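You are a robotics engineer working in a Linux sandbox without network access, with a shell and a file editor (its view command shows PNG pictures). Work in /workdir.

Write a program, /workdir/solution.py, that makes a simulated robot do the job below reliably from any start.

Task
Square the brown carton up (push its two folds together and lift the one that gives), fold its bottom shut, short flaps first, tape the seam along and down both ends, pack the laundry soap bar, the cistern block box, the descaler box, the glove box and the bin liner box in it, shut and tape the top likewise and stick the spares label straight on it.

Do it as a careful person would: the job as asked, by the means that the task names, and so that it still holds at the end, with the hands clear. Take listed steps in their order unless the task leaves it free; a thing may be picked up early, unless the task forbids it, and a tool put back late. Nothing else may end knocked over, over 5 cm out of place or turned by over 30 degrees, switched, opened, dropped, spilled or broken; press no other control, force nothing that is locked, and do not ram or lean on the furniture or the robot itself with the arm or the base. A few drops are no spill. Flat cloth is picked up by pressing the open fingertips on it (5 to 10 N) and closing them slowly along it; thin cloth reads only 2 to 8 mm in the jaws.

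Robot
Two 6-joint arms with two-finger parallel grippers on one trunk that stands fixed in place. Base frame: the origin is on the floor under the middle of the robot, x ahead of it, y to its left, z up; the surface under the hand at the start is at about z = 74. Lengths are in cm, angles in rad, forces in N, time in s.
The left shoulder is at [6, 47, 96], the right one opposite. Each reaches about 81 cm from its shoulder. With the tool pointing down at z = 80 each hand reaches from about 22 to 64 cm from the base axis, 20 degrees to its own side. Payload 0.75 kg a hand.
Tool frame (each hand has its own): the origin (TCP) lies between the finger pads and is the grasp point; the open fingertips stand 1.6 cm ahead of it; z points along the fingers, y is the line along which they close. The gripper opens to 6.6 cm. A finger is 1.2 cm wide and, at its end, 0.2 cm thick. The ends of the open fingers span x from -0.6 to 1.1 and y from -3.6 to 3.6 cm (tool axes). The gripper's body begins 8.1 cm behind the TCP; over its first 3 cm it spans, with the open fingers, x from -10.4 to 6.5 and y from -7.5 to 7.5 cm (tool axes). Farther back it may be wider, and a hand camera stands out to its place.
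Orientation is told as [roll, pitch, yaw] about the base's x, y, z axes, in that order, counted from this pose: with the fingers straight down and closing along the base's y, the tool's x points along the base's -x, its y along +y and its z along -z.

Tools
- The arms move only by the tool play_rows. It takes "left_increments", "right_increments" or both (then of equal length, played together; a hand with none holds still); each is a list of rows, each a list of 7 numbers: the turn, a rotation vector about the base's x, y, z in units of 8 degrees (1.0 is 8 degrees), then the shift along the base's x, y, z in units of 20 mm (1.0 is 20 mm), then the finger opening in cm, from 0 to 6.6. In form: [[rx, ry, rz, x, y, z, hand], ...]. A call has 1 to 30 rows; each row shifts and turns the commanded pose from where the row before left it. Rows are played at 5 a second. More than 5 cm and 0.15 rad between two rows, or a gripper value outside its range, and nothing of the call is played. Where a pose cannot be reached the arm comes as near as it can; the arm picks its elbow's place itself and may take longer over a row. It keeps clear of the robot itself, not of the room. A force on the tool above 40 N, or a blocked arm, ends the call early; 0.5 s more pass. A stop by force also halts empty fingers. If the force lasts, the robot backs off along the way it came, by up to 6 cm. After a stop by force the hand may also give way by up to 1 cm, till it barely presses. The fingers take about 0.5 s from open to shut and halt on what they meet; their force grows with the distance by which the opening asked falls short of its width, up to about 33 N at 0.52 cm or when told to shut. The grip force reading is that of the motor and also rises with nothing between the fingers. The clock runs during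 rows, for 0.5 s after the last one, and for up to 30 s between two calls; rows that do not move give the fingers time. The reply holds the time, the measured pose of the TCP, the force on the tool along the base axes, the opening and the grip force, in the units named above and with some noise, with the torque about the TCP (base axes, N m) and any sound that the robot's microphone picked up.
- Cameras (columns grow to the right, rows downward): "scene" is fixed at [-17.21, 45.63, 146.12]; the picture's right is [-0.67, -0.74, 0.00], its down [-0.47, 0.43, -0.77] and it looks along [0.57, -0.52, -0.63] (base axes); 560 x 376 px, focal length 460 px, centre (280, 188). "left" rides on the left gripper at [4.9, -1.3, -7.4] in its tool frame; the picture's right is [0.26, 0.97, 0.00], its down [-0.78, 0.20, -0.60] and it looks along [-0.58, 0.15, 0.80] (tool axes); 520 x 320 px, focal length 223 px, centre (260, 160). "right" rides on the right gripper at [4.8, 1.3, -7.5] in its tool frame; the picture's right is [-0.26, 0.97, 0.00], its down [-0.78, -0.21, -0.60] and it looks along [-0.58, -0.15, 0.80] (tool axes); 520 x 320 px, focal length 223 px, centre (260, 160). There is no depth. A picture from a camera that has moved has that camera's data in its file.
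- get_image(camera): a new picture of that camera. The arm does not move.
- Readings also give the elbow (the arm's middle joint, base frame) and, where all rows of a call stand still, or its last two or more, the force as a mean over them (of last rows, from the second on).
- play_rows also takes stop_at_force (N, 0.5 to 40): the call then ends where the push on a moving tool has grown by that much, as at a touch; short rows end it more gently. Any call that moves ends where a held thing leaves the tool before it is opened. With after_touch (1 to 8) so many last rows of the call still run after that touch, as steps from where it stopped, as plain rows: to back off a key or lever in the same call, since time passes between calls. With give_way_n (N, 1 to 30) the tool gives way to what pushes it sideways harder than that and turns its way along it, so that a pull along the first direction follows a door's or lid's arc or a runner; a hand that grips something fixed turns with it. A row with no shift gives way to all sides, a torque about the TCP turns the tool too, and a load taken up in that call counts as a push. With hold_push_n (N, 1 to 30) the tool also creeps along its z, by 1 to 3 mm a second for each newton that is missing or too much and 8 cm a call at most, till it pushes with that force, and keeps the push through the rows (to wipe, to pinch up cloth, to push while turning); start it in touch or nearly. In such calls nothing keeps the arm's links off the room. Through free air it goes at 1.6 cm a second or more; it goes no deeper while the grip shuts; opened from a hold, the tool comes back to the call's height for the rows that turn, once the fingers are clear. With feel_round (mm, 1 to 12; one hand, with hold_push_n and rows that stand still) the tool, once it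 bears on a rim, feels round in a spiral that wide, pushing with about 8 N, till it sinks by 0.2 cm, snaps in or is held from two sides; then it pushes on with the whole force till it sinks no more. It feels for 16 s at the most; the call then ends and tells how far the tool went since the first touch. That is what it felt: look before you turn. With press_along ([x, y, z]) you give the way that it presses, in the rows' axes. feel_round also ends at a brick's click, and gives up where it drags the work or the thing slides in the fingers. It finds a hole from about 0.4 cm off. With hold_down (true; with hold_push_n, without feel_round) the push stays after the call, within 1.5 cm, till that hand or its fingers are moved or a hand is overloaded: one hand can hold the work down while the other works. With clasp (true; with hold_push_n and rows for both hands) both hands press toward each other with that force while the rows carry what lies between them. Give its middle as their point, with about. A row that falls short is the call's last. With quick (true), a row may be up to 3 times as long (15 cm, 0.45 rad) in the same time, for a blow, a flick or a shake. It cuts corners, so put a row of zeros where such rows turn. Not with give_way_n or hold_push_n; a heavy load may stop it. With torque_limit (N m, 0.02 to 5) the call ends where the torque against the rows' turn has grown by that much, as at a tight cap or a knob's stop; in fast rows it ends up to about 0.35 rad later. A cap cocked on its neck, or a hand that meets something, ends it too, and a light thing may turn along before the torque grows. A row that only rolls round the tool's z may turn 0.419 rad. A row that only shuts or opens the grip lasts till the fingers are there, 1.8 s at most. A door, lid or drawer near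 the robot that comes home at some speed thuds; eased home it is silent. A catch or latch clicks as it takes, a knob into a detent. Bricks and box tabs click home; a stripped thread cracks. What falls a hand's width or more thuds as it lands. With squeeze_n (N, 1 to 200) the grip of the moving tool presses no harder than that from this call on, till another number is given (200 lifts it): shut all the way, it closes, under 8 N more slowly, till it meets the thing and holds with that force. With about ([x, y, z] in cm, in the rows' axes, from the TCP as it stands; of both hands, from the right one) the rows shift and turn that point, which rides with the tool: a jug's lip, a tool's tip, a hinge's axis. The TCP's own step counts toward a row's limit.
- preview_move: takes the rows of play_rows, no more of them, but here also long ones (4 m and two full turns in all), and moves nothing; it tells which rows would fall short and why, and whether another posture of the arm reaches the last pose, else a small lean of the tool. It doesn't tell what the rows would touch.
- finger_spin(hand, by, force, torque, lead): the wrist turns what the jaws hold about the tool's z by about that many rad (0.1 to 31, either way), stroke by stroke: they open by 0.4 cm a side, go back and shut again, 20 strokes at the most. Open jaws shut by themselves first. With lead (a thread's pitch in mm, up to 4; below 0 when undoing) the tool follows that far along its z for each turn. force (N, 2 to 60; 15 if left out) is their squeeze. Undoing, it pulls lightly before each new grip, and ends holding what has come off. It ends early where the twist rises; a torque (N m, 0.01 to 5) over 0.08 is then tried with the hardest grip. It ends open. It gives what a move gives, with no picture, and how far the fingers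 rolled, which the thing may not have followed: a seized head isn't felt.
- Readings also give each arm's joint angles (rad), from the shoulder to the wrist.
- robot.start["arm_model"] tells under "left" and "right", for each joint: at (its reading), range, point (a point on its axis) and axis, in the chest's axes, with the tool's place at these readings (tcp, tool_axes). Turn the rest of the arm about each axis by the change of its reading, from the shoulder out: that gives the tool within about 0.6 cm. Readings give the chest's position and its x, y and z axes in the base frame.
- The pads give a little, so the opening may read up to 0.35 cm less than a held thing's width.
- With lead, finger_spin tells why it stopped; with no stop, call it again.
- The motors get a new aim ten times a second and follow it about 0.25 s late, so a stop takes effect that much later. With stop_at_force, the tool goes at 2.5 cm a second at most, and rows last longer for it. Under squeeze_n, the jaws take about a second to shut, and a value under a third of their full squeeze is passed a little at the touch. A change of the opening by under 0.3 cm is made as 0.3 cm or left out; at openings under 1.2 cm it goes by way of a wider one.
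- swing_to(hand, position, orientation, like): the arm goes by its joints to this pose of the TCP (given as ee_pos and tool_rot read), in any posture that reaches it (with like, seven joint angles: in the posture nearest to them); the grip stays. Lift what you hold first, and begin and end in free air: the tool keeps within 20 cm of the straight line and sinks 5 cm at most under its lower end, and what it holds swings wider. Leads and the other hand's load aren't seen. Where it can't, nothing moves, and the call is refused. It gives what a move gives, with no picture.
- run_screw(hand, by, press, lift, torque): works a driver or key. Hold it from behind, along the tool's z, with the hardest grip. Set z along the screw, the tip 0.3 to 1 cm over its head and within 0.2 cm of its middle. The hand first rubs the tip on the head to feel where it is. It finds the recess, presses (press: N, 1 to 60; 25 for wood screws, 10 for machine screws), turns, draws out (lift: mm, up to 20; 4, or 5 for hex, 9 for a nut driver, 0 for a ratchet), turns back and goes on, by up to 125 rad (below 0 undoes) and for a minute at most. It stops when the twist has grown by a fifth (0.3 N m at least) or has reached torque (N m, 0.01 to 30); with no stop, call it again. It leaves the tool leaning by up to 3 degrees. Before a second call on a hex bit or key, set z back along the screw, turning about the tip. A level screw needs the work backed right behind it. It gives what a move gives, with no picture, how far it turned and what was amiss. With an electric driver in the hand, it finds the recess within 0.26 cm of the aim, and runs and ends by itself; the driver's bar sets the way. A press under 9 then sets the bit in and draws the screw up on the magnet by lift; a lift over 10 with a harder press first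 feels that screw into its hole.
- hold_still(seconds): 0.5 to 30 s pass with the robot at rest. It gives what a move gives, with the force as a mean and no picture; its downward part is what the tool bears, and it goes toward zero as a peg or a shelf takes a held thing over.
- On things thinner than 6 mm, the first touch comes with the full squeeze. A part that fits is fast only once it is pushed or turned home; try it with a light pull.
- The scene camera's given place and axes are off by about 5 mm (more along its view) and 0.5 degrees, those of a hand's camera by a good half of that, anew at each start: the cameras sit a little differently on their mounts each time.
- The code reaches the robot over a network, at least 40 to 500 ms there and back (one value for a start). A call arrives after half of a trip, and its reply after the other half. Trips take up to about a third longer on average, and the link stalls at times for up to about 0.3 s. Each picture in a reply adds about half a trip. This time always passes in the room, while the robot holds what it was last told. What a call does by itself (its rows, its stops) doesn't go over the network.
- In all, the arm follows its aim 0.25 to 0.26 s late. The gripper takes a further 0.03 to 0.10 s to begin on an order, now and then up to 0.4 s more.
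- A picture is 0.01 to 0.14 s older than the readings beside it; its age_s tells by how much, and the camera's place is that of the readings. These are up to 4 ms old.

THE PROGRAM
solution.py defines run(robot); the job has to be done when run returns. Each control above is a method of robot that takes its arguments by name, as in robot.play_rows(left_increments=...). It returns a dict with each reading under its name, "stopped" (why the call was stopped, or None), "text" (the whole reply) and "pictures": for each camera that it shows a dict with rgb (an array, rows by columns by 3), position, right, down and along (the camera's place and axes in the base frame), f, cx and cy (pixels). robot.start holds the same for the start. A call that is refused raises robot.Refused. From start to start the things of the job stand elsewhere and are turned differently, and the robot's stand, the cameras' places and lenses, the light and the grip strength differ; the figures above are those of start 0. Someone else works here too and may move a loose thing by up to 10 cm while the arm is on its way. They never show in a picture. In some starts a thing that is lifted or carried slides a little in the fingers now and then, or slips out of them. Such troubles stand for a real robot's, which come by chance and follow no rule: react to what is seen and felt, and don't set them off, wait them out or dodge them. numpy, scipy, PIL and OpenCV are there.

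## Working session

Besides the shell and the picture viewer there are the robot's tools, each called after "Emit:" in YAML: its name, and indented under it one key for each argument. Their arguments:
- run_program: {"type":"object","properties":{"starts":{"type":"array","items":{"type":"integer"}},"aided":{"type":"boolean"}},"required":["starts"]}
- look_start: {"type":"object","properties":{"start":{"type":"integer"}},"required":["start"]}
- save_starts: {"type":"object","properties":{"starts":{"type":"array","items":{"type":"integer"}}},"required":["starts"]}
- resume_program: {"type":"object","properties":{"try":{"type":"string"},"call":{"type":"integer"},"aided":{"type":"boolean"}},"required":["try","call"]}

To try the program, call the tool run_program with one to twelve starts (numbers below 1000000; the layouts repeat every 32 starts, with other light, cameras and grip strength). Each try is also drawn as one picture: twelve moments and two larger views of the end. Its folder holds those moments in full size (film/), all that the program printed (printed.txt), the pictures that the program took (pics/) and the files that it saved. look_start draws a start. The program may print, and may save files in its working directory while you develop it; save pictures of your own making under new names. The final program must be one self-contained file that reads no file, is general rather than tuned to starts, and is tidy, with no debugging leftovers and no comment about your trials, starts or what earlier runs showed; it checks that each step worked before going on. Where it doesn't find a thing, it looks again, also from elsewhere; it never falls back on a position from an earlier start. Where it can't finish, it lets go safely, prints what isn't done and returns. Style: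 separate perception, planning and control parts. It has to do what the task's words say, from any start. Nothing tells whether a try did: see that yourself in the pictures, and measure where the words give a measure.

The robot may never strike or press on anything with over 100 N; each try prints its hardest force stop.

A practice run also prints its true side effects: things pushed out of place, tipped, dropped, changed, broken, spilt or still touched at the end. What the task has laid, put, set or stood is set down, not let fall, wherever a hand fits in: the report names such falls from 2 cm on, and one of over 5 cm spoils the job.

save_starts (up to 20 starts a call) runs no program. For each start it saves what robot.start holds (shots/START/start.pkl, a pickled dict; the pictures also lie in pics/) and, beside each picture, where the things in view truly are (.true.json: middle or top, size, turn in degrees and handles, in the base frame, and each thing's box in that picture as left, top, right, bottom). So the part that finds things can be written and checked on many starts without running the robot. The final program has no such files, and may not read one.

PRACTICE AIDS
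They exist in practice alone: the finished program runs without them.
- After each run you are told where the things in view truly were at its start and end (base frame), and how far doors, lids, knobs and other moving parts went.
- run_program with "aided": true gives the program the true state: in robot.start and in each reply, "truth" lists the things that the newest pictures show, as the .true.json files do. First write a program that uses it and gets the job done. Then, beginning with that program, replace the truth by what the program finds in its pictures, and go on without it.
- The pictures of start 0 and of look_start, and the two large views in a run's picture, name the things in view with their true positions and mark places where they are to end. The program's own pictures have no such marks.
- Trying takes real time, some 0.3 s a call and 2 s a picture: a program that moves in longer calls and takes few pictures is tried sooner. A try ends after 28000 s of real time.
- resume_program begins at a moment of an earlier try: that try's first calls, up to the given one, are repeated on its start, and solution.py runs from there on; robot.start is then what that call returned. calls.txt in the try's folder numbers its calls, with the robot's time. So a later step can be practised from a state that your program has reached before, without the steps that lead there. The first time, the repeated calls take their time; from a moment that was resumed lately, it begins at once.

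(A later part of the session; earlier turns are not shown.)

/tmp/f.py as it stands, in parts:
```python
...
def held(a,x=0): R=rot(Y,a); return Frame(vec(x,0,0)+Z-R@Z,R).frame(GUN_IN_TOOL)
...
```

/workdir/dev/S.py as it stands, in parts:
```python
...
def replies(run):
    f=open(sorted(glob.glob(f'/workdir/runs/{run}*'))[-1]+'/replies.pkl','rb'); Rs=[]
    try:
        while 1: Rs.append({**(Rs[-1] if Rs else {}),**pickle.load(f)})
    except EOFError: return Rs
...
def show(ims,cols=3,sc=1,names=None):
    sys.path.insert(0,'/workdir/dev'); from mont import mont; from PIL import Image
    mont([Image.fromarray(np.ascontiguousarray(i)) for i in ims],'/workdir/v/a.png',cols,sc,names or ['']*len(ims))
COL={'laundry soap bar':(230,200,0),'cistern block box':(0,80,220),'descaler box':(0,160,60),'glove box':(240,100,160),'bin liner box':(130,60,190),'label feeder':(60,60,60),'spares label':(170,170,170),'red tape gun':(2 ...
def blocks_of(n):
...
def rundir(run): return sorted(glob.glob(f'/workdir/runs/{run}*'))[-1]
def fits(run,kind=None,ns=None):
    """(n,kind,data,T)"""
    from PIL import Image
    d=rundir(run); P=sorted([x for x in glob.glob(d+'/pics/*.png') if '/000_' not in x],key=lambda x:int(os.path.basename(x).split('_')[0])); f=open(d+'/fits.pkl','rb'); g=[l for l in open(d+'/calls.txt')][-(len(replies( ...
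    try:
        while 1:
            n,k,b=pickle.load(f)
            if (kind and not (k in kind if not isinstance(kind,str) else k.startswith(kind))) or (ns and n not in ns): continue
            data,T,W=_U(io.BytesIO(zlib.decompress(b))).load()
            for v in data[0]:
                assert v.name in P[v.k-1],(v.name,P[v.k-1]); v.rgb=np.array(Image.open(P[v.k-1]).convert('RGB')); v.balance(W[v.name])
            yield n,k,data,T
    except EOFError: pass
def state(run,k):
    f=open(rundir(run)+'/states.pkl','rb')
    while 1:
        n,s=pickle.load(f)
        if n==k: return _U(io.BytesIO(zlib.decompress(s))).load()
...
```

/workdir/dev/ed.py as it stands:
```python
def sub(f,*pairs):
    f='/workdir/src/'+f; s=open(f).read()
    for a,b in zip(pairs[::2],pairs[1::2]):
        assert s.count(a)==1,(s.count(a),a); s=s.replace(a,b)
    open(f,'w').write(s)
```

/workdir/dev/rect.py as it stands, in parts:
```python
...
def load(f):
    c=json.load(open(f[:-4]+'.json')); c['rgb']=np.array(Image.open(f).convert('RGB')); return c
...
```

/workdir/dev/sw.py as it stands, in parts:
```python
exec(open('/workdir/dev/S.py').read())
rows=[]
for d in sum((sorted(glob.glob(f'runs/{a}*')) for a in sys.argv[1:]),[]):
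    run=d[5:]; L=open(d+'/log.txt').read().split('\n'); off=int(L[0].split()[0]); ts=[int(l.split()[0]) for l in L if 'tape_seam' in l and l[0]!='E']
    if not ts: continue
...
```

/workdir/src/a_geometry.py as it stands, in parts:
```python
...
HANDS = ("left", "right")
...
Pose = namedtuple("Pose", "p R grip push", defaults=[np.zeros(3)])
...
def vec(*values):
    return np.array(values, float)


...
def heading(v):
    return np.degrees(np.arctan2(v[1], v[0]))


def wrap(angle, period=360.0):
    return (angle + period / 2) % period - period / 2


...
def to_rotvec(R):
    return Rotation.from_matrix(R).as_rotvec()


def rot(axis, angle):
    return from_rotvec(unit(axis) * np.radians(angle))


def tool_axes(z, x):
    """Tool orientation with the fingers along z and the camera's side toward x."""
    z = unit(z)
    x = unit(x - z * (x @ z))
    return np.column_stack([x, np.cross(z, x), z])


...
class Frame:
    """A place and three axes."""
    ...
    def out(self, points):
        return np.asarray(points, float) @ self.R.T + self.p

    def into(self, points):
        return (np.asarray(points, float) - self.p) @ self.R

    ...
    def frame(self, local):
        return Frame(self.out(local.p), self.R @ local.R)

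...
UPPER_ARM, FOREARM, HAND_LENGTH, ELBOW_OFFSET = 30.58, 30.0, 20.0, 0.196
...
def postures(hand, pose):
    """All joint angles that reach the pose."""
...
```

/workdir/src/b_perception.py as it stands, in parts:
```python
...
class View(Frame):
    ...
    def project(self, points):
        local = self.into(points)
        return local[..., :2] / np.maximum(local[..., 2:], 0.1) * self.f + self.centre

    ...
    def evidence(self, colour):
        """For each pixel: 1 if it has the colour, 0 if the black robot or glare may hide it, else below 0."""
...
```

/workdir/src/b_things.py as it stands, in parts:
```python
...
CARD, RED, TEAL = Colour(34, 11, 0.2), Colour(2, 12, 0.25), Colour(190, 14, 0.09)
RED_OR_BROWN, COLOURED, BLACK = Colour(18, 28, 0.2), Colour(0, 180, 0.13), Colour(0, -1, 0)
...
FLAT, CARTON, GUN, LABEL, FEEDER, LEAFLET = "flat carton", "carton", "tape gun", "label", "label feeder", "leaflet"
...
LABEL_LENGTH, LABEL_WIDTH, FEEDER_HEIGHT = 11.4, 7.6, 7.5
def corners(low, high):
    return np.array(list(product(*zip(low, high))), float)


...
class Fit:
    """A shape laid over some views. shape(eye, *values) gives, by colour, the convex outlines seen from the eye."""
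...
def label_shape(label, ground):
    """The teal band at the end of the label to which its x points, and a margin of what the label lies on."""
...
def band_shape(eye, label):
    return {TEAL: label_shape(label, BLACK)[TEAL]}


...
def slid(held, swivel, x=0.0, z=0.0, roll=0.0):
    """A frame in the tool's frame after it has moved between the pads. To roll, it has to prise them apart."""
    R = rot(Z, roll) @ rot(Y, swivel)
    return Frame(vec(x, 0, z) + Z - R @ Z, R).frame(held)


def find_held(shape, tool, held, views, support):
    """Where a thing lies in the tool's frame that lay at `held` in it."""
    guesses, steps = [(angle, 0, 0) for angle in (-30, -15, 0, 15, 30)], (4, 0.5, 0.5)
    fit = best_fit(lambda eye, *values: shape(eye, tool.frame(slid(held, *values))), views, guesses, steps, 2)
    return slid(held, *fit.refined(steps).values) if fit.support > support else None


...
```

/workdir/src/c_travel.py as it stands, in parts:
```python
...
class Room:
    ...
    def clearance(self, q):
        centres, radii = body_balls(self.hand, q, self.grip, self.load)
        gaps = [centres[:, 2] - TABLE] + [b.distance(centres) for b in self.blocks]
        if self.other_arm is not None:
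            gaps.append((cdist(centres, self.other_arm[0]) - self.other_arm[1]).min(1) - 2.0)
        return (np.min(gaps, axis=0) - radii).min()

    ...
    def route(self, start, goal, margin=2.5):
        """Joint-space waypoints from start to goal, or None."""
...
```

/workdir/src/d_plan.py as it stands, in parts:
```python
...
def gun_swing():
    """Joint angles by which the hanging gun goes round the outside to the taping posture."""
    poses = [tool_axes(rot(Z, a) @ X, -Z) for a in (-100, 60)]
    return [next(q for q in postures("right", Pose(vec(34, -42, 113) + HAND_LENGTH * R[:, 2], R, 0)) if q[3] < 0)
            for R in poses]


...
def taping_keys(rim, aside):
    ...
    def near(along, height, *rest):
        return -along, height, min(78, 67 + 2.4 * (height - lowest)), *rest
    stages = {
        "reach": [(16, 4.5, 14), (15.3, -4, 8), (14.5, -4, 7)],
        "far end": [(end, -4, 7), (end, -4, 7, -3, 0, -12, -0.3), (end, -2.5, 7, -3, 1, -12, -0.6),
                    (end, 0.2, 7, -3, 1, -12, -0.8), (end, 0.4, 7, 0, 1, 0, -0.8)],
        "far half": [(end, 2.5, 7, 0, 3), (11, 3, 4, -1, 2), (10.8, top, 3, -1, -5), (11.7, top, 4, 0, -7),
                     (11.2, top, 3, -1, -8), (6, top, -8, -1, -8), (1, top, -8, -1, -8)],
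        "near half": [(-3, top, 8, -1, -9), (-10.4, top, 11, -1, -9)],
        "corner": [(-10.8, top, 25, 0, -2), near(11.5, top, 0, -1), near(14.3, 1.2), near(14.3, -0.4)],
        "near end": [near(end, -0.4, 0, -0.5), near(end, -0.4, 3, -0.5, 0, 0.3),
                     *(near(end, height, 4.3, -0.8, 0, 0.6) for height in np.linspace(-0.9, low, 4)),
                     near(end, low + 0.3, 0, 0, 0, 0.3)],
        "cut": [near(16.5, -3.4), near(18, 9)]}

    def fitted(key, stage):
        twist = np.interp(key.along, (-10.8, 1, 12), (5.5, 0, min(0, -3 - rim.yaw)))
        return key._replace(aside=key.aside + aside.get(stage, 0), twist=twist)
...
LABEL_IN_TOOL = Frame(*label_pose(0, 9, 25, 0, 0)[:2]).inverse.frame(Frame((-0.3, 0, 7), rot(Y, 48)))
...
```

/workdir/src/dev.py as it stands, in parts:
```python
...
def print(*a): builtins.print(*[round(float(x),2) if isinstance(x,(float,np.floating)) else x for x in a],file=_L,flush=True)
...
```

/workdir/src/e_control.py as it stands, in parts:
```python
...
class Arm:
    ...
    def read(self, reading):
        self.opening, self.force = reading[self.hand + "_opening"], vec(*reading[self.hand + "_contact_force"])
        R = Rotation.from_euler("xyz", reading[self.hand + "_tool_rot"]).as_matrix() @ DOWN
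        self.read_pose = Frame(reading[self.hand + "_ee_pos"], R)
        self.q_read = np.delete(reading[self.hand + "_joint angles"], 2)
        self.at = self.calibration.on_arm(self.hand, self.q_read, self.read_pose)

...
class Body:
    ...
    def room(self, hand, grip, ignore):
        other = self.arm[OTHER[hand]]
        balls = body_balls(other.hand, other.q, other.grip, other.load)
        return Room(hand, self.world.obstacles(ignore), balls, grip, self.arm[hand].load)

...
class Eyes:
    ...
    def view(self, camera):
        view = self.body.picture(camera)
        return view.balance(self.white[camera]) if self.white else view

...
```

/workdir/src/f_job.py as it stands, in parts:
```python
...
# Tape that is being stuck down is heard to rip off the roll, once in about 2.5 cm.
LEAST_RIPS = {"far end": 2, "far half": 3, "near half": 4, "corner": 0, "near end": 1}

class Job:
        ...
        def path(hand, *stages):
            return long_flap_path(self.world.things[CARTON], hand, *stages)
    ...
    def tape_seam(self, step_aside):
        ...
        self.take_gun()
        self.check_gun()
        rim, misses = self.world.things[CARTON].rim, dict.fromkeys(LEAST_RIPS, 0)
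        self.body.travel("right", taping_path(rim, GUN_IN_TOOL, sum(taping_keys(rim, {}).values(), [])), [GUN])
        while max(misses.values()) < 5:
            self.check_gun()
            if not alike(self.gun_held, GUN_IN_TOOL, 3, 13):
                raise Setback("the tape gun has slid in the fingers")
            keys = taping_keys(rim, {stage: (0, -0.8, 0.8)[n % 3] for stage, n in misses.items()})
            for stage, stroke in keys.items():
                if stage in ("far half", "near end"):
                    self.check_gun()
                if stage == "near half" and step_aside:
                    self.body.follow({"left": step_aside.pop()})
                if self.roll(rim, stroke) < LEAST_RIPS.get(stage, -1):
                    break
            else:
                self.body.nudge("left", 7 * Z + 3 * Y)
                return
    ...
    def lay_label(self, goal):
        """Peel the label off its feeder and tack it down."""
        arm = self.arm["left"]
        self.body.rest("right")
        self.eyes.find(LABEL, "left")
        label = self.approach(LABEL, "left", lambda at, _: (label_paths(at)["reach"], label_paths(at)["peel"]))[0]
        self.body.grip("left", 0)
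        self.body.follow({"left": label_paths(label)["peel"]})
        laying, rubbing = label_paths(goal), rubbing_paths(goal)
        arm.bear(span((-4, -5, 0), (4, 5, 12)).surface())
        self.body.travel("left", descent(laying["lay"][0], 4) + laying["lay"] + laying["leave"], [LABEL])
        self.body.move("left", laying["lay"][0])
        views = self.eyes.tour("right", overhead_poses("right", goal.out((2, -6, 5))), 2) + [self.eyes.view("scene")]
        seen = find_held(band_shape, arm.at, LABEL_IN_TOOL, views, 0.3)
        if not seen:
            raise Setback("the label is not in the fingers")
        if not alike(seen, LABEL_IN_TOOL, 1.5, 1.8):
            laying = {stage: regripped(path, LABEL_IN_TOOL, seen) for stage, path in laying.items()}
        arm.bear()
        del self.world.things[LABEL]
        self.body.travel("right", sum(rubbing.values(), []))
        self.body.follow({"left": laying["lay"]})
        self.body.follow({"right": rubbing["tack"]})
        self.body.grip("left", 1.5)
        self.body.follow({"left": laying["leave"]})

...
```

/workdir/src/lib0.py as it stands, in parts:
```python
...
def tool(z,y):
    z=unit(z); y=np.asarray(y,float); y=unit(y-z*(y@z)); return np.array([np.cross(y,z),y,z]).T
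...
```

```bash
cd /workdir && export OMP_NUM_THREADS=1; sed -n '/STEP 18/,$p' runs/171_start113/log.txt | cut -c1-200; sed -n '/^LABEL_IN_TOOL/,$p' src/d_plan.py; cat > dev/lab.py <<'E'
exec(open('/workdir/dev/S.py').read())
run=sys.argv[1]; R=replies(run); L=open(rundir(run)+'/log.txt').read().split('\n'); off=int(L[0].split()[0]); C=open(rundir(run)+'/calls.txt').read().split('\n')
a,b=[int(l.split()[0]) for l in L if l.endswith(('STEP 18','STEP 19'))]; T={}
for n in range(a,b+1):
    r=R[n-off]; T.update({t['name']:t for t in r.get('truth') or []}); t=T.get('spares label')
    if 'get_image' in next(c for c in C if c.startswith(f'{n} ')): continue
    print(n,*[f"{h[0]}{vec(*r[h+'_ee_pos']).round(1)} F{vec(*r[h+'_contact_force']).round().astype(int)} o{r[h+'_opening']:.2f}" for h in HANDS],t and (t['centre'],t['yaw'],t['tilt']))
E
python3 dev/lab.py 171_start113 | tail -24
```

```text
722 STEP 18
722 stick_label
   g 735 label e(-0.3 0.1 1) -> e(-0.6 -0.1 -3)
  ! refused 739 swing_to it found no way there; nothing moved
  ! refused 739 swing_to it found no way there; nothing moved
  ! refused 739 swing_to it found no way there; nothing moved
  ! refused 739 swing_to it found no way there; nothing moved
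   h 748 (array([-5.5,  0. , -0.6]), -16)
759 STEP 19
   c 771 5 (39.1 -6.3 -3) sh3 [90 90 85 88] e[-0.   0.4 -0. ] y-3.0 bb90 fb90 lb90 rb90 bt90 ft90 lt90 rt90 lw88
   L (39.4 -8.8 -18) e(0.1 0.1 -0)
EXC Failure('the label does not lie straight on the carton') [('run', 2676), ('attempt', 2490), ('inspect', 2483)]
LABEL_IN_TOOL = Frame(*label_pose(0, 9, 25, 0, 0)[:2]).inverse.frame(Frame((-0.3, 0, 7), rot(Y, 48)))


def label_paths(label):
    """By stages: take the label that lies at a frame, or lay it there."""
    stages = {"reach": [(-4, 5, 18, 2.5), (-4, 1.5, 18, 2.5), (0, 0, 18, 2.5)],
              "peel": [(0, 0, 18, 0), (-1, 1, 18, 0), (-2, 3, 18, 0), (-3, 6, 18, 0), (-3, 12, 18, 0)],
              "lay": [(0, 9, 25, 0), (0, 0.7, 25, 0)],
              "leave": [(0, 1, 25, 1.5), (-4, 1.3, 25, 1.5), (-4.5, 1.3, 32, 0)],
              "hold": [(-4.5, 0.3, 32, 0), (-4.5, 0.3, 32, 0, 9)]}
    return {stage: [label.pose(pose) for pose in sweep(label_pose, [(*key, 0)[:5] for key in keys], 0.7)]
            for stage, keys in stages.items()}


def rubbing_pose(x, y, height, down):
    """Label frame: the right hand's shut fingertips on the label, leaning so that they glide on it."""
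    R = rot(X, 28) @ rot(Z, -90) @ DOWN
    return Pose(vec(x, y, height + 0.3) - TIP * R[:, 2], R, 0, -down * Z)


def rubbing_paths(label):
    """By stages: tack the label's far half while its near end is still held, then rub all of it down."""
    def rubbed(*spots):
        return [(x, y, 0, 5) for x, y in spots]
    stages = chained({
        "tack": [(4, -6, 8, 0), (4, 0, 3, 0), (4, 0, 0, 0), *rubbed((4, 0), (2, 0))],
        "rub": [*rubbed((-5.2, 0), (-5.2, 2.7), (5.2, 2.7), (5.2, -2.7), (-5.2, -2.7)), (-5.2, -2.7, 0, 0), (-4, -5, 6, 0)]})
    return {stage: [label.pose(pose) for pose in sweep(rubbing_pose, keys, 0.6)] for stage, keys in stages.items()}


# ======================================================================
# Planning: places to look from
# ======================================================================

def camera_mount(hand):
    """A hand camera's frame in its tool's frame."""
    s = SIDE[hand][1]
    return Frame((4.83, -1.33 * s, -7.45), tool_axes(vec(-0.58, 0.15 * s, 0.8), vec(0.26 * s, 0.97, 0)))


def gaze(hand, eye, target, spin=0.0):
    """The tool's pose from which its camera, at `eye`, has the target clear of the fingers."""
    along, mount = unit(vec(*target) - eye), camera_mount(hand)
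    ahead = unit((eye - shoulder(hand)) * (1, 1, 0)) + Z
    R = tool_axes(along, rot(along, spin) @ -ahead) @ tool_axes(mount.R @ vec(0, -0.3, 1), X).T
    return Pose(eye - R @ mount.p, R, OPEN)


def overhead_poses(hand, target):
    """Poses that look down on a place from either side, the steepest first."""
    inward = unit((shoulder(hand) - target) * (1, 1, 0))
    return [gaze(hand, target + height * Z + back * rot(Z, aside) @ inward, target)
            for height, back in ((22, 10), (32, 11), (22, 16), (22, 22), (32, 22)) for aside in (45, -45)]


def look_in_poses(rim):
    """Poses from which the right hand's camera sees all of the open carton's floor."""
    return [gaze("right", rim.out((x, -5, height)), rim.out(-8 * Z)) for height in (23, 27) for x in (-4, -8)]


def watch_poses(hand, target):
    """Poses that see the whole carton from the hand's side and are out of the other hand's way."""
    return [gaze(hand, vec(x, target[1], 110) + 32 * SIDE[hand], target) for x in (46, 26, 40, 32)]


def survey_poses(hand):
    """Looks over the hand's half of the table, in postures that differ in every joint."""
    mirror = vec(1, SIDE[hand][1], 1)
    return [gaze(hand, mirror * eye, mirror * target, mirror[1] * spin) for eye, target, spin in (
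        ((42, 56, 108), (36, 52, 74), -20), ((34, 46, 106), (42, 38, 74), 0), ((48, 42, 104), (42, 30, 74), 70),
        ((32, 28, 108), (42, 28, 74), -60), ((43, 22, 104), (44, 24, 74), 0), ((38, 22, 104), (32, 18, 74), 30),
        ((30, 12, 106), (42, 14, 74), 40), ((34, 20, 100), (60, -10 * mirror[1], 84), -40),
        ((42, 8, 100), (64, -15 * mirror[1], 84), 50), ((44, 32, 100), (42, -5, 78), 0),
        ((28, 36, 98), (55, 15, 78), 80))]
731 l[34.  26.  86.8] F[ 2 -3 -9] o2.56 r[ 29.6 -46.  104.1] F[ 1  0 -4] o6.59 ([43.8, 22.4, 81.5], -111.0, 0)
733 l[33.9 26.3 86.2] F[-2  2  6] o2.56 r[ 29.6 -46.  104.1] F[ 1  0 -4] o6.59 ([43.8, 22.4, 81.5], -111.0, 0)
734 l[37.7 24.9 81.9] F[-3  2  4] o2.56 r[ 29.6 -46.  104.1] F[ 0  1 -4] o6.59 ([43.8, 22.4, 81.5], -111.0, 0)
736 l[37.8 24.8 82. ] F[-8  4  9] o0.11 r[ 29.6 -46.  104.1] F[ 1  0 -3] o6.59 ([43.8, 22.4, 81.9], -111.0, 0)
737 l[34.8 25.7 94. ] F[ 1  0 -6] o0.04 r[ 29.6 -46.  104.2] F[ 1  1 -4] o6.59 ([40.2, 23.8, 91.7], -110.0, 32)
738 l[34.7 23.6 99. ] F[-3  4 -2] o0.04 r[ 29.6 -46.  104.2] F[ 1  0 -4] o6.59 ([39.7, 21.6, 96.0], -101.0, 45)
739 l[ 32.1  12.7 101.6] F[-3  5  0] o0.04 r[ 29.6 -46.  104.2] F[ 1  1 -5] o6.59 ([36.2, 9.5, 98.0], -7.0, 107)
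740 l[ 33.1  -0.1 122.8] F[-3  7 -2] o0.04 r[ 29.6 -46.  104.2] F[ 2  0 -4] o6.59 ([35.8, -5.9, 122.9], 22.0, 116)
741 l[ 36.4   0.8 128.9] F[-1  6 -2] o0.04 r[ 29.6 -46.  104.2] F[ 0  0 -4] o6.59 ([41.0, -3.3, 130.2], -107.0, 62)
742 l[34.5 -2.9 99.1] F[-1  6  0] o0.04 r[ 29.6 -46.  104.2] F[ 0  0 -4] o6.59 ([39.5, -3.7, 95.7], -93.0, 39)
743 l[34.5 -2.7 95. ] F[ 0 -2  2] o0.04 r[ 29.6 -46.  104.2] F[ 0  0 -4] o6.59 ([39.4, -3.5, 91.5], -93.0, 41)
744 l[34.5 -2.7 95. ] F[ 0 -1  3] o0.04 r[ 44.1 -15.4 104.7] F[-4 -2  0] o6.59 ([39.5, -3.5, 91.5], -93.0, 39)
746 l[34.5 -2.7 95. ] F[ 0 -1  3] o0.04 r[ 44.6 -20.2 105.5] F[12  6  3] o6.59 ([39.5, -3.5, 91.5], -93.0, 39)
749 l[34.5 -2.7 95. ] F[ 0 -1  3] o0.04 r[ 44.5 -14.3 100.1] F[10  6  2] o0.00 ([39.5, -3.5, 91.5], -92.0, 39)
750 l[34.5 -2.7 95. ] F[ 0 -2  3] o0.04 r[ 44.  -10.6  95. ] F[10  7 -1] o0.00 ([39.5, -3.5, 91.5], -92.0, 39)
751 l[34.  -6.4 87.2] F[-1  3  3] o0.04 r[ 44.  -10.6  95. ] F[ 9  7 -1] o0.00 ([39.5, -8.7, 86.1], -107.0, 6)
752 l[34.  -6.4 87.2] F[-2  2  3] o0.04 r[42.9 -5.4 86.7] F[10  6  1] o0.00 ([39.5, -8.7, 86.1], -107.0, 6)
753 l[34.  -6.3 87.2] F[0 2 0] o1.51 r[42.9 -5.4 86.7] F[10  6  1] o0.00 ([39.3, -8.7, 85.6], -108.0, 8)
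754 l[29.6 -6.2 87.5] F[-1  0 -5] o0.00 r[42.8 -5.4 86.7] F[10  5  1] o0.00 ([39.3, -8.7, 85.1], -108.0, 1)
755 l[30.  -2.6 86.1] F[-1  4  9] o0.00 r[42.8 -5.4 86.7] F[10  6  1] o0.00 ([39.3, -8.7, 85.1], -108.0, 1)
756 l[30.  -2.6 86.1] F[0 1 9] o0.00 r[39.5 -2.  86.7] F[-8 -6  2] o0.00 ([39.3, -8.7, 85.0], -108.0, 0)
757 l[30.1 -2.7 86.1] F[1 3 9] o0.00 r[42.7 -8.1 86.8] F[10  6  1] o0.00 ([39.3, -8.9, 85.1], -108.0, 0)
758 l[30.1 -2.7 86.1] F[0 3 9] o0.00 r[36.4 -9.5 93.1] F[ 0  0 -4] o0.00 ([39.3, -8.9, 85.1], -108.0, 0)
759 l[30.  -2.5 92. ] F[ 1  0 -4] o0.00 r[36.4 -9.5 93.1] F[ 0  1 -6] o0.00 ([39.3, -8.9, 85.1], -108.0, 0)
```

```bash
cd /workdir && export OMP_NUM_THREADS=1; sed -n '/^def band_shape/,/^def slid/p' src/b_things.py; sed -n '/^class Fit/,/^def [a-z_]*(.*\n/p' src/b_perception.py | head -95; grep -n "^def overlay" -A8 dev/S.py; cat > /tmp/a.py <<'E'
exec(open('/workdir/dev/S.py').read())
run='171_start113'
n,k,(V,o,tool,held),T=list(fits(run,'held'))[-1]
print(n,len(V),o.p-held.p)
ims=[]
for v in V:
    im=v.rgb.copy()
    for f,c in ((held,(0,255,0)),(o,(255,0,0))):
        for col,parts in band_shape(v.p,tool.frame(f)).items():
            for P in parts: cv2.polylines(im,[cv2.convexHull(v.project(P).astype(np.int32))],True,c)
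    ims.append(im[:320,:520]); ims.append(np.dstack([np.uint8(127+127*v.evidence(col))]*3)[:320,:520])
show(ims,2,1)
E
python3 /tmp/a.py
```

```text
def band_shape(eye, label):
    return {TEAL: label_shape(label, BLACK)[TEAL]}


def find_label(views, height=FEEDER_HEIGHT, ground=BLACK):
    def lying(x, y, yaw):
        return upright(*vec(x, y, TABLE + height) - rot(Z, yaw) @ X * (LABEL_LENGTH / 2 - 1.15), yaw)
    place = patch(views, TEAL, height, 3)
    views, guesses = from_above(views, place), [(*place[:2], yaw) for yaw in range(-72, 73, 12)]
    label = lying(*best_fit(lambda eye, *values: label_shape(lying(*values), ground), views, guesses, (0.8, 0.8, 4)).values)
    return label if Fit(lambda eye: band_shape(eye, label), views, ()).support > 0.3 else None


SHAPES = {GUN: resting_gun_shape, LABEL: lambda eye, label: label_shape(label, BLACK),
          **{name: partial(item_shape, item, [0.55 * item.colour.saturation], glare=1.12) for name, item in ITEMS.items()}}


def find_near(shape, frame, views):
    """Where exactly a thing lies, if it still lies about at a frame."""
    fit = best_fit(lambda eye, *values: shape(eye, frame.moved(*values)), views, [(0, 0, 0)], (0.8, 0.8, 4))
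    unmoved = Fit(fit.shape, views, (0, 0, 0))
    if not alike(frame, frame.moved(*fit.values), 1.3, 7):
        return frame if unmoved.support > 0.8 and unmoved.score > 0.9 * fit.score else None
    return frame.moved(*fit.values) if fit.support > 0.5 else None


def slid(held, swivel, x=0.0, z=0.0, roll=0.0):
69:def overlay(fit,views=None,col=(0,0,255)):
70-    ims=[]
71-    for v in views or fit.views:
72-        im=v.rgb.copy()
73-        for c,O in fit.shape(v.p,*fit.values).items():
74-            for o in O:
75-                if v.into(o)[:,2].min()>1: cv2.polylines(im,[cv2.convexHull(np.int32(16*v.project(o)))],True,col,1,cv2.LINE_AA,4)
76-        ims.append(im if v.name=='scene' else im[::-1,::-1])
77-    return ims
748 3 [-5.47  0.   -0.58]
```

View /workdir/v/a.png

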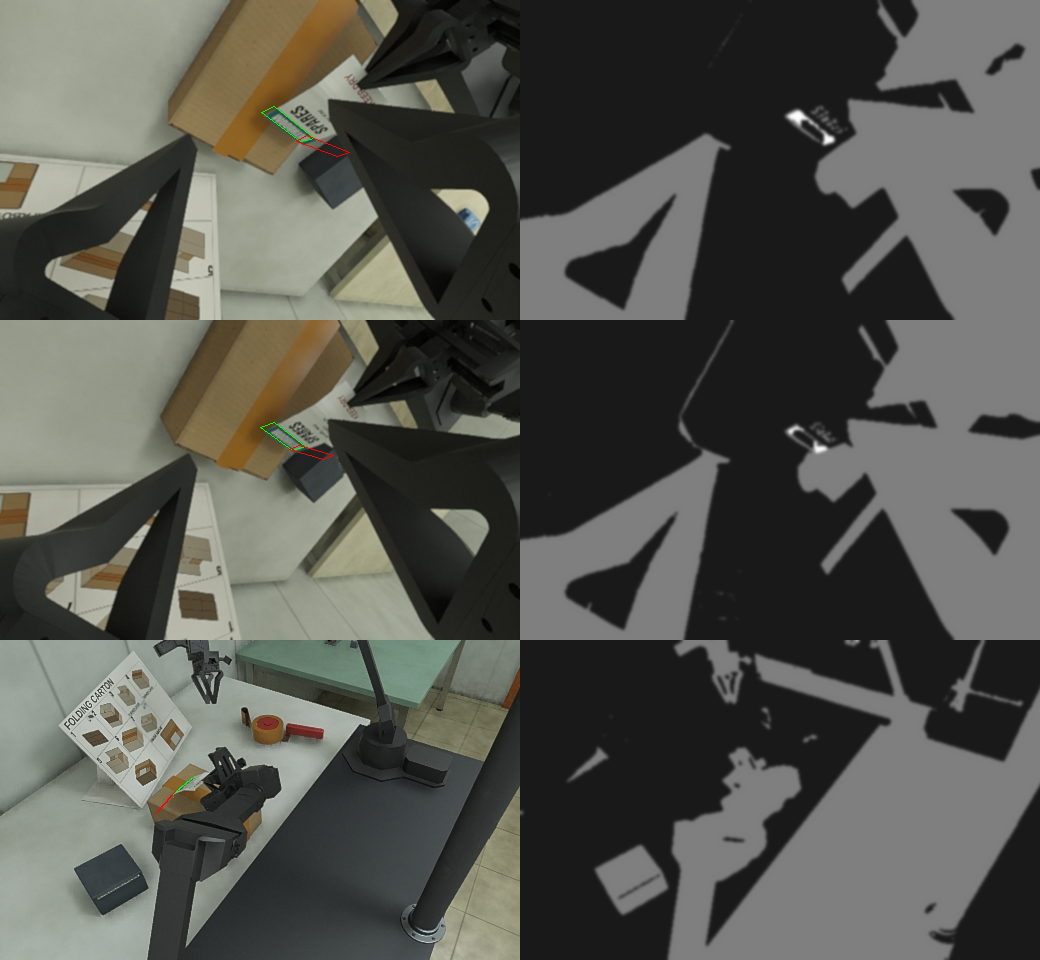

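```bash
cd /workdir && export OMP_NUM_THREADS=1; grep -n "^class Fit" src/*.py; sed -n '/^class Fit/,/^def from_above/p' src/b_things.py | head -90; sed -n '/^def label_shape/,/^def band_shape/p' src/b_things.py; grep -n "^TEAL\|^BLACK\|^WHITE\|^CARD\|^PAPER\|^Colour\|^LABEL_L" src/b_*.py; sed -n '/def evidence/,/^    def [a-df-z]/p' src/b_perception.py; cat > dev/labfit.py <<'E'
exec(open('/workdir/dev/S.py').read())
def cases():
    if os.path.exists('/tmp/labs.pkl'): return pickle.load(open('/tmp/labs.pkl','rb'))
    C=[]
    for d in sum((sorted(glob.glob(f'/workdir/runs/{a}_*')) for a in (138,145,148,151,161,166,168,171)),[]):
        run=os.path.basename(d)
        if 'STEP 19' not in open(d+'/log.txt').read(): continue
        a,b=[int(l.split()[0]) for l in open(d+'/log.txt').read().split('\n') if l.endswith(('STEP 18','STEP 19'))]
        for n,k,(V,o,tool,held),T in fits(run,'held',range(a,b)):
            t=T['spares label']; yaw=wrap(t['yaw']+90-heading(tool.R[:,2])); C.append((run,V,o,tool,yaw,tool.into(t['centre']),t['tilt']))
    for c in C:
        for v in c[1]: v.known={}
    pickle.dump(C,open('/tmp/labs.pkl','wb')); return C
def desc(o): return None if o is None else (round(np.degrees(to_rotvec(o.R@LABEL_IN_TOOL.R.T)[1]),1),*o.p[[0,2]].round(1))
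if __name__=='__main__':
    C=cases(); print(len(C),LABEL_IN_TOOL.p); A=[]
    for run,V,o,tool,yaw,c,tilt in C:
        d=desc(o); A.append((yaw,*c,tilt,*(d or (0,0,0))))
        if d is None or abs(yaw)>2.5 or abs(d[0])>2.5 or abs(c[0])>.7: print(run,round(yaw,1),c.round(1),tilt,*(d or ()))
    print(np.percentile(A,(0,5,50,95,100),axis=0))
E
python3 dev/labfit.py
```

```text
src/b_things.py:43:class Fit:
class Fit:
    """A shape laid over some views. shape(eye, *values) gives, by colour, the convex outlines seen from the eye."""

    def __init__(self, shape, views, values):
        self.shape, self.views, self.values = shape, views, vec(*values)
        self.pixels = np.concatenate([view.covered(*part) for view in views for part in shape(view.p, *values).items()])
        self.score = self.pixels.sum()

    @property
    def support(self):
        """The share of the shape's visible pixels that have its colour; low if hardly any are visible."""
        return np.count_nonzero(self.pixels > 0.2) / (np.count_nonzero(np.abs(self.pixels) > 0.2) + 60)

    def refined(self, steps, fineness=0.05):
        steps = vec(*steps)
        found = optimize.minimize(lambda u: -Fit(self.shape, self.views, self.values + u * steps).score, 0 * steps,
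                                  method="Nelder-Mead", options={"initial_simplex": np.eye(len(steps) + 1, len(steps)),
                                                                 "xatol": fineness, "fatol": np.inf})
        return Fit(self.shape, self.views, self.values + found.x * steps)


def best_fit(shape, views, guesses, steps, keep=4):
    def score(fit):
        return fit.score
    rough = sorted((Fit(shape, views, guess) for guess in guesses), key=score)[-keep:]
    return max((fit.refined(steps, 0.15) for fit in rough), key=score).refined(-0.5 * vec(*steps))


def steepness(view, points):
    return (view.p - points)[..., 2] / np.linalg.norm(view.p - points, axis=-1)


def survey_map(views, colour, height):
    """A grid at some height over the table, and each view's vote for a colour at its points."""
    points = grid(upright(0, 0, TABLE + height, 0), np.arange(12, 84, 0.5), np.arange(-84, 72, 0.5))
    return points, np.array([view.sample(view.evidence(colour), points) * steepness(view, points) ** 3 for view in views])


def patch(views, colour, height, width):
    """Where the views agree on a patch of some colour and width at some height over the table."""
    points, votes = survey_map(views, colour, height)
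    share = np.maximum(votes, 0).sum(0) / (np.abs(votes).sum(0) + 1)
    middle, around = (ndimage.gaussian_filter(share, size * width, mode="constant") for size in (0.6, 2.4))
    return points.reshape(-1, 3)[np.argmax(middle - 2 * around)]


def from_above(views, place):
def label_shape(label, ground):
    """The teal band at the end of the label to which its x points, and a margin of what the label lies on."""
    end, side = LABEL_LENGTH / 2, LABEL_WIDTH / 2
    parts = {TEAL: [((end - 2.3, -side, 0), (end, side, 0))],
             ground: [((-2, way * side, 0), (end, way * (side + 1.6), 0)) for way in (1, -1)]
             + [((end, -side, 0), (end + 2, side, 0))]}
    return {colour: [label.out(corners(*ends)) for ends in outlines] for colour, outlines in parts.items()}


def band_shape(eye, label):
src/b_perception.py:7:Colour = namedtuple("Colour", "hue spread saturation glare", defaults=[np.inf])
src/b_things.py:10:CARD, RED, TEAL = Colour(34, 11, 0.2), Colour(2, 12, 0.25), Colour(190, 14, 0.09)
src/b_things.py:24:LABEL_LENGTH, LABEL_WIDTH, FEEDER_HEIGHT = 11.4, 7.6, 7.5
    def evidence(self, colour):
        """For each pixel: 1 if it has the colour, 0 if the black robot or glare may hide it, else below 0."""
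        if colour not in self.known:
            hue, saturation, light = cv2.split(self.hsv)
            has = (np.abs(wrap(hue - colour.hue)) <= colour.spread) & (saturation >= colour.saturation)
            dark = (light < 0.55) & (saturation * light < 0.12)
            has = cv2.morphologyEx(np.uint8(has & ~dark), cv2.MORPH_CLOSE, np.ones((7, 7)))
            lacks = ~dark & (light < colour.glare)
            self.known[colour] = cv2.GaussianBlur(np.float32(np.where(has, 1, -AGAINST * lacks)), (0, 0), 1.5)
        return self.known[colour]

    def ahead(self, points):
76 [0.   0.08 6.16]
138_start62 0.4 [-0.8  0.6  7. ] 39 1.3 -1.2 6.8
145_start70 3.7 [-0.2  0.9  5.8] 39 -3.7 -0.5 6.3
161_start118 3.1 [-0.2  1.   6.2] 38 -1.4 -0.3 6.5
166_start126 1.2 [-1.1  0.7  6.7] 38 1.6 -1.4 6.6
171_start110 3.2 [-0.5  0.7  5.9] 39 -2.5 -0.8 6.3
171_start113 -0.7 [-0.1  0.9  5.7] 39 -16.4 -5.5 5.6
[[ -1.2   -1.09   0.51   4.93  38.   -16.4   -5.5    5.4 ]
 [ -0.87  -0.58   0.57   5.01  38.    -2.25  -1.23   5.6 ]
 [  0.73  -0.27   0.9    5.65  39.    -0.05  -0.6    6.  ]
 [  2.38   0.02   1.12   6.3   40.     1.3   -0.2    6.5 ]
 [  3.67   0.3    1.19   7.02  40.     2.3   -0.1    6.8 ]]
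```

```bash
cd /workdir && export OMP_NUM_THREADS=1; cat > /tmp/a.py <<'E'
import sys
src=open('/workdir/dev/labfit.py').read().split("if __name__")[0]; exec(src)
C=cases()
def ends(w):
    def shape(eye,label):
        end,side=LABEL_LENGTH/2,LABEL_WIDTH/2
        return {TEAL:[label.out(corners((end-2.3,s*(side-w),0),(end,s*side,0))) for s in (1,-1)]}
    return shape
init=Fit.__init__
def soft(k):
    def f(s,*a): init(s,*a); s.score=np.maximum(s.pixels,k*s.pixels).sum()
    Fit.__init__=f
for name,shape,nv,k in [('band3',band_shape,3,1),('band2',band_shape,2,1),('ends1.8',ends(1.8),2,1),('soft.3',band_shape,2,.3),('ends soft',ends(2.2),2,.3),('ends2.4',ends(2.4),2,1)][int(sys.argv[1])::2]:
    soft(k)
    for pert in (0,22):
        E=[];bad=[]
        for i,(run,V,o,tool,yaw,c,tilt) in enumerate(C):
            o=find_held(shape,tool,slid(LABEL_IN_TOOL,pert*(-1)**i),V[:nv],0.15); d=desc(o)
            e=(99,99) if d is None else (d[0]+yaw,d[1]-c[0]); E.append(e)
            if abs(e[0])>3.5 or abs(e[1])>1.2: bad.append((run[4:],*np.round(e,1).tolist()))
        print(name,pert,np.percentile(E,(5,50,95),axis=0).T.round(1).tolist(),len(bad),bad[:4],flush=True)
E
python3 /tmp/a.py 0 > /tmp/o0 & python3 /tmp/a.py 1 > /tmp/o1; wait; cat /tmp/o0 /tmp/o1
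```

```text
band3 0 [[-1.1, 0.7, 1.7], [-0.7, -0.3, -0.0]] 1 [('start113', -17.1, -5.4)]
band3 22 [[-0.9, 0.6, 1.6], [-0.6, -0.3, -0.0]] 1 [('start119', 1.3, -1.2)]
ends1.8 0 [[-1.6, -0.3, 1.2], [-0.7, -0.4, -0.0]] 1 [('start119', 1.2, -1.3)]
ends1.8 22 [[-1.7, -0.2, 0.9], [-0.7, -0.3, 0.0]] 0 []
ends soft 0 [[-2.0, -0.3, 1.0], [-0.7, -0.3, 0.0]] 0 []
ends soft 22 [[-1.8, -0.2, 1.2], [-0.7, -0.4, -0.0]] 0 []
band2 0 [[-0.8, 0.5, 1.6], [-0.7, -0.3, -0.0]] 1 [('start113', -24.9, -4.7)]
band2 22 [[-0.6, 0.5, 1.6], [-0.6, -0.3, -0.0]] 0 []
soft.3 0 [[-0.4, 0.5, 1.8], [-0.7, -0.3, 0.0]] 1 [('start119', 1.7, -1.2)]
soft.3 22 [[-0.4, 0.4, 1.6], [-0.7, -0.3, 0.0]] 0 []
ends2.4 0 [[-1.4, -0.1, 1.1], [-0.7, -0.3, -0.0]] 1 [('start119', 0.5, -1.2)]
ends2.4 22 [[-1.4, -0.0, 1.0], [-0.7, -0.3, -0.0]] 0 []
```

```bash
cd /workdir && export OMP_NUM_THREADS=1; PYTHONPATH=dev python3 - <<'E'
from ed import sub
sub('b_things.py','''def band_shape(eye, label):
    return {TEAL: label_shape(label, BLACK)[TEAL]}
''','''def band_shape(eye, label):
    """The two ends of the teal band, between which it bears white lettering."""
    end, side = LABEL_LENGTH / 2, LABEL_WIDTH / 2
    return {TEAL: [label.out(corners((end - 2.3, way * (side - 2.2), 0), (end, way * side, 0))) for way in (1, -1)]}
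''')
sub('f_job.py','''goal.out((2, -6, 5))), 2) + [self.eyes.view("scene")]''','''goal.out((2, -6, 5))), 2)''',
'{"far end": 2,','{"far end": 1,','(0, -0.8, 0.8)[n % 3]','(0, 0.8, -0.8)[n % 3]',
'if stage in ("far half", "near end"):','if stage in ("far half", "near half", "near end"):')
sub('d_plan.py','''    poses = [tool_axes(rot(Z, a) @ X, -Z) for a in (-100, 60)]
    return [next(q for q in postures("right", Pose(vec(34, -42, 113) + HAND_LENGTH * R[:, 2], R, 0)) if q[3] < 0)
            for R in poses]
''','''    wrists = [Frame((34, -42, z), tool_axes(rot(Z, a) @ X, -Z)) for z, a in ((113, -100), (116.5, 60))]
    return [next(q for q in postures("right", Pose(wrist.out(HAND_LENGTH * Z), wrist.R, 0)) if q[3] < 0) for wrist in wrists]
''','[(-3, top, 8, -1, -9), (-10.4, top, 11, -1, -9)]','[(-3, top, 8, -1, -9, 0, 0.1), (-10.4, top, 11, -1, -9, 0, 0.3)]','(-10.8, top, 25, 0, -2)','(-10.8, top, 25, 0, -2, 0, 0.3)')
E
cat > /tmp/a.py <<'E'
import sys
src=open('/workdir/dev/labfit.py').read().split("if __name__")[0]; exec(src)
S=[]
for run,V,o,tool,yaw,c,tilt in cases():
    o=find_held(band_shape,tool,LABEL_IN_TOOL,[v for v in V if v.name!='scene'],0.3); f=Fit(lambda eye:band_shape(eye,tool.frame(o)),V[:2],()); S.append((round(f.score),round(f.support,2),len(V),run))
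print(sorted(S)[:5],min(s[2] for s in S))
for run,n in (('171_start114',343),('171_start116',493)):
    J=state(run,n)[0]; a=J.arm['right']; B=J.body; room=B.room('right',0,[GUN]); o,t=gun_swing(); print(t,[room.clearance(q).round(1).item() for q in np.linspace(o,t,8)],room.route(a.q,t) is not None)
E
python3 /tmp/a.py; sed -n '/^class Eyes/,$p' src/e_control.py
```

```text
[(143, np.float64(0.61), 3, '171_start113'), (212, np.float64(0.66), 3, '161_start123'), (303, np.float64(0.72), 3, '168_start136'), (384, np.float64(0.8), 3, '171_start68'), (395, np.float64(0.81), 3, '161_start113')] 3
[ 0.18 -0.19  2.1  -1.29 -0.92  1.13] [10.1, 10.4, 8.4, 10.5, 11.3, 11.5, 3.8, 2.9] True
[ 0.18 -0.19  2.1  -1.29 -0.92  1.13] [11.2, 9.7, 7.3, 9.6, 7.8, 9.3, 6.5, 3.0] True
class Eyes:
    """Takes the cameras to where they see a thing, and keeps the world up to date."""

    FINDERS = {FLAT: find_flat, GUN: find_gun, LABEL: find_label, **{name: partial(find_item, name) for name in ITEMS}}
    SHIFTS = (0 * X, 4 * X + 2 * Z, 5 * Z - 3 * X)

    def __init__(self, body, world):
        self.body, self.world, self.white = body, world, {}

    def view(self, camera):
        view = self.body.picture(camera)
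        return view.balance(self.white[camera]) if self.white else view

    def tour(self, hand, poses, most=None):
        """Views from those of the poses that the hand can reach."""
        views = []
        for pose in poses:
            if len(views) != most and self.body.can_reach(hand, pose):
                self.body.travel(hand, [pose])
                views.append(self.view(hand))
        return views

    def look_around(self, shift):
        views = []
        for hand in HANDS:
            self.body.rest(OTHER[hand])
            views += self.tour(hand, [shifted(pose, shift) for pose in survey_poses(hand)])
        self.body.rest("right")
        return views + [self.view("scene")]

    def survey(self):
        """Calibrate the arms and cameras on pictures from all around, and find everything in them."""
        views, missing = [], ["table"]
        for shift in self.SHIFTS:
            views += self.look_around(shift)
            try:
                calibration, spots = calibrate(views)
            except Setback:
                continue
            self.body.adopt(calibration)
            views = [calibration.correct(view) for view in views]
            self.white = {name: table_colour([view for view in views if view.name == name]) for name in (*HANDS, "scene")}
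            views = [view.balance(self.white[view.name]) for view in views]
            found = {LEAFLET: find_leaflet(spots), **{name: find(views) for name, find in self.FINDERS.items()}}
            missing = [name for name in found if found[name] is None]
            if not missing:
                self.world.things, self.world.table = {FEEDER: found[LABEL], **found}, find_table(views)
                return
        raise Failure(f"the {missing[0]} is not to be seen")

    def glance(self, name, hand):
        """Where a thing is, if the hand's camera sees it from here about where it was."""
        return find_near(SHAPES[name], self.world.things[name], [self.view(hand)])

    def look_for(self, name, hand, poses, most=None):
        found = self.FINDERS[name](self.tour(hand, poses, most) + [self.view("scene")])
        if found and self.world.on_table([found.p], -5):
            self.world.things[name] = found
        return self.world.things[name] is found

    def find(self, name, hand):
        """Look down on a thing. If it is not where it was, search the hand's half of the table first."""
        for shift in self.SHIFTS + self.SHIFTS[:2]:
            place = self.world.things[name].p
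            if not self.look_for(name, hand, overhead_poses(hand, place + shift), 2):
                self.look_for(name, hand, [shifted(pose, shift) for pose in survey_poses(hand)])
            elif np.linalg.norm(self.world.things[name].p - place) < 11:
                return self.world.things[name]
        raise Failure(f"the {name} is not to be seen")

    def find_flat(self):
        """Which way round the flat carton lies is hard to tell from a few views, so it is taken to be as before."""
        before = self.world.things[FLAT]
        self.body.rest("left")
        found = self.find(FLAT, "right")
        self.world.things[FLAT] = upright(*found.p, before.yaw + wrap(found.yaw - before.yaw, 180))
        return self.world.things[FLAT]

    def sees_packed(self, name):
        carton = self.world.things[CARTON]
        self.body.rest("left")
        views = self.tour("right", look_in_poses(carton.rim), 1)
        return any(area_inside(carton, ITEMS[name].colour, view) > 7 for view in views)

    def watch(self, guess=None, *others, hands=HANDS):
        """Find the erected carton near where it is expected, or else standing in one of some other ways."""
        guess = self.world.things[CARTON] = guess or self.world.things[CARTON]
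        views = []
        for shift in (0 * X, 6 * X - 4 * Z):
            for hand in hands[::-1]:
                views += self.tour(hand, [shifted(pose, shift) for pose in watch_poses(hand, guess.rim.p)], 2)
            views.append(self.view("scene"))
            if found := find_carton([guess, *others], [floor_ignored(view, self.world.near_edge) for view in views]):
                self.world.things[CARTON] = found
                return found
        raise Failure("the carton does not stand as it should")
```

```bash
cd /workdir && export OMP_NUM_THREADS=1; PYTHONPATH=dev python3 - <<'E'
from ed import sub
sub('f_job.py','''goal.out((2, -6, 5))), 2)''','''goal.out((2, -6, 5))), 2) or [self.eyes.view("scene")]''')
E
cat > dev/gs.py <<'E'
exec(open('/workdir/dev/S.py').read())
N=0
for d in sum((sorted(glob.glob(f'runs/{a}_*')) for a in sys.argv[1:]),[]):
    run=d[5:]; L=open(d+'/log.txt').read().strip().split('\n'); off=int(L[0].split()[0]); N+=1; step=''; R=None
    for l in L:
        if l[0].isdigit(): step=l.split()[1]
        if 'held thing left' in l and l.startswith('  !') and ('gun' in step or 'tape' in step):
            n=int(l.split()[1]); R=R or replies(run); G=[t for r in R[n-off:n-off+22] for t in r.get('truth') or [] if t['name']=='red tape gun']
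            print(run,n,step,f"g{R[n-off-1]['right_grip_force']:.0f}",vec(*R[n-off]['right_ee_pos']).round(),G and (G[min(len(G)-1,8)]['centre'],G[min(len(G)-1,8)]['tilt']),L[-1][:50])
print(N)
E
python3 dev/gs.py 138 145 148 151 161 166 168 171; dev/all
```

```text
138_start57 337 lay_gun g30 [ 37. -61. 110.] [] EXC Failure('the tape gun is not to be seen') [('r
145_start64 229 settle_gun g25 [ 52.  -6. 108.] ([70.7, -8.6, 81.6], 90) EXC Failure('the right arm finds no way to where i
151_start109 685 fetch_gun g10 [ 58. -46. 101.] ([48.7, -44.3, 78.9], 90) EXC Setback('the tape gun is not between the finge
151_start110 263 settle_gun g32 [ 42. -57.  82.] ([45.4, -54.9, 76.9], 0) EXC Failure('the left arm finds no way to where it
151_start111 224 settle_gun g33 [ 46. -27. 112.] ([55.9, -23.0, 80.4], 90) EXC Failure('the fingers do not get round the tape
171_start101 239 settle_gun g20 [ 48.  -7. 111.] ([66.5, 8.3, 76.9], 0) EXC Failure('the right arm finds no way to where i
171_start81 716 lay_gun g21 [ 31. -62. 113.] ([24.1, -70.7, 76.9], 0) DONE
94
```

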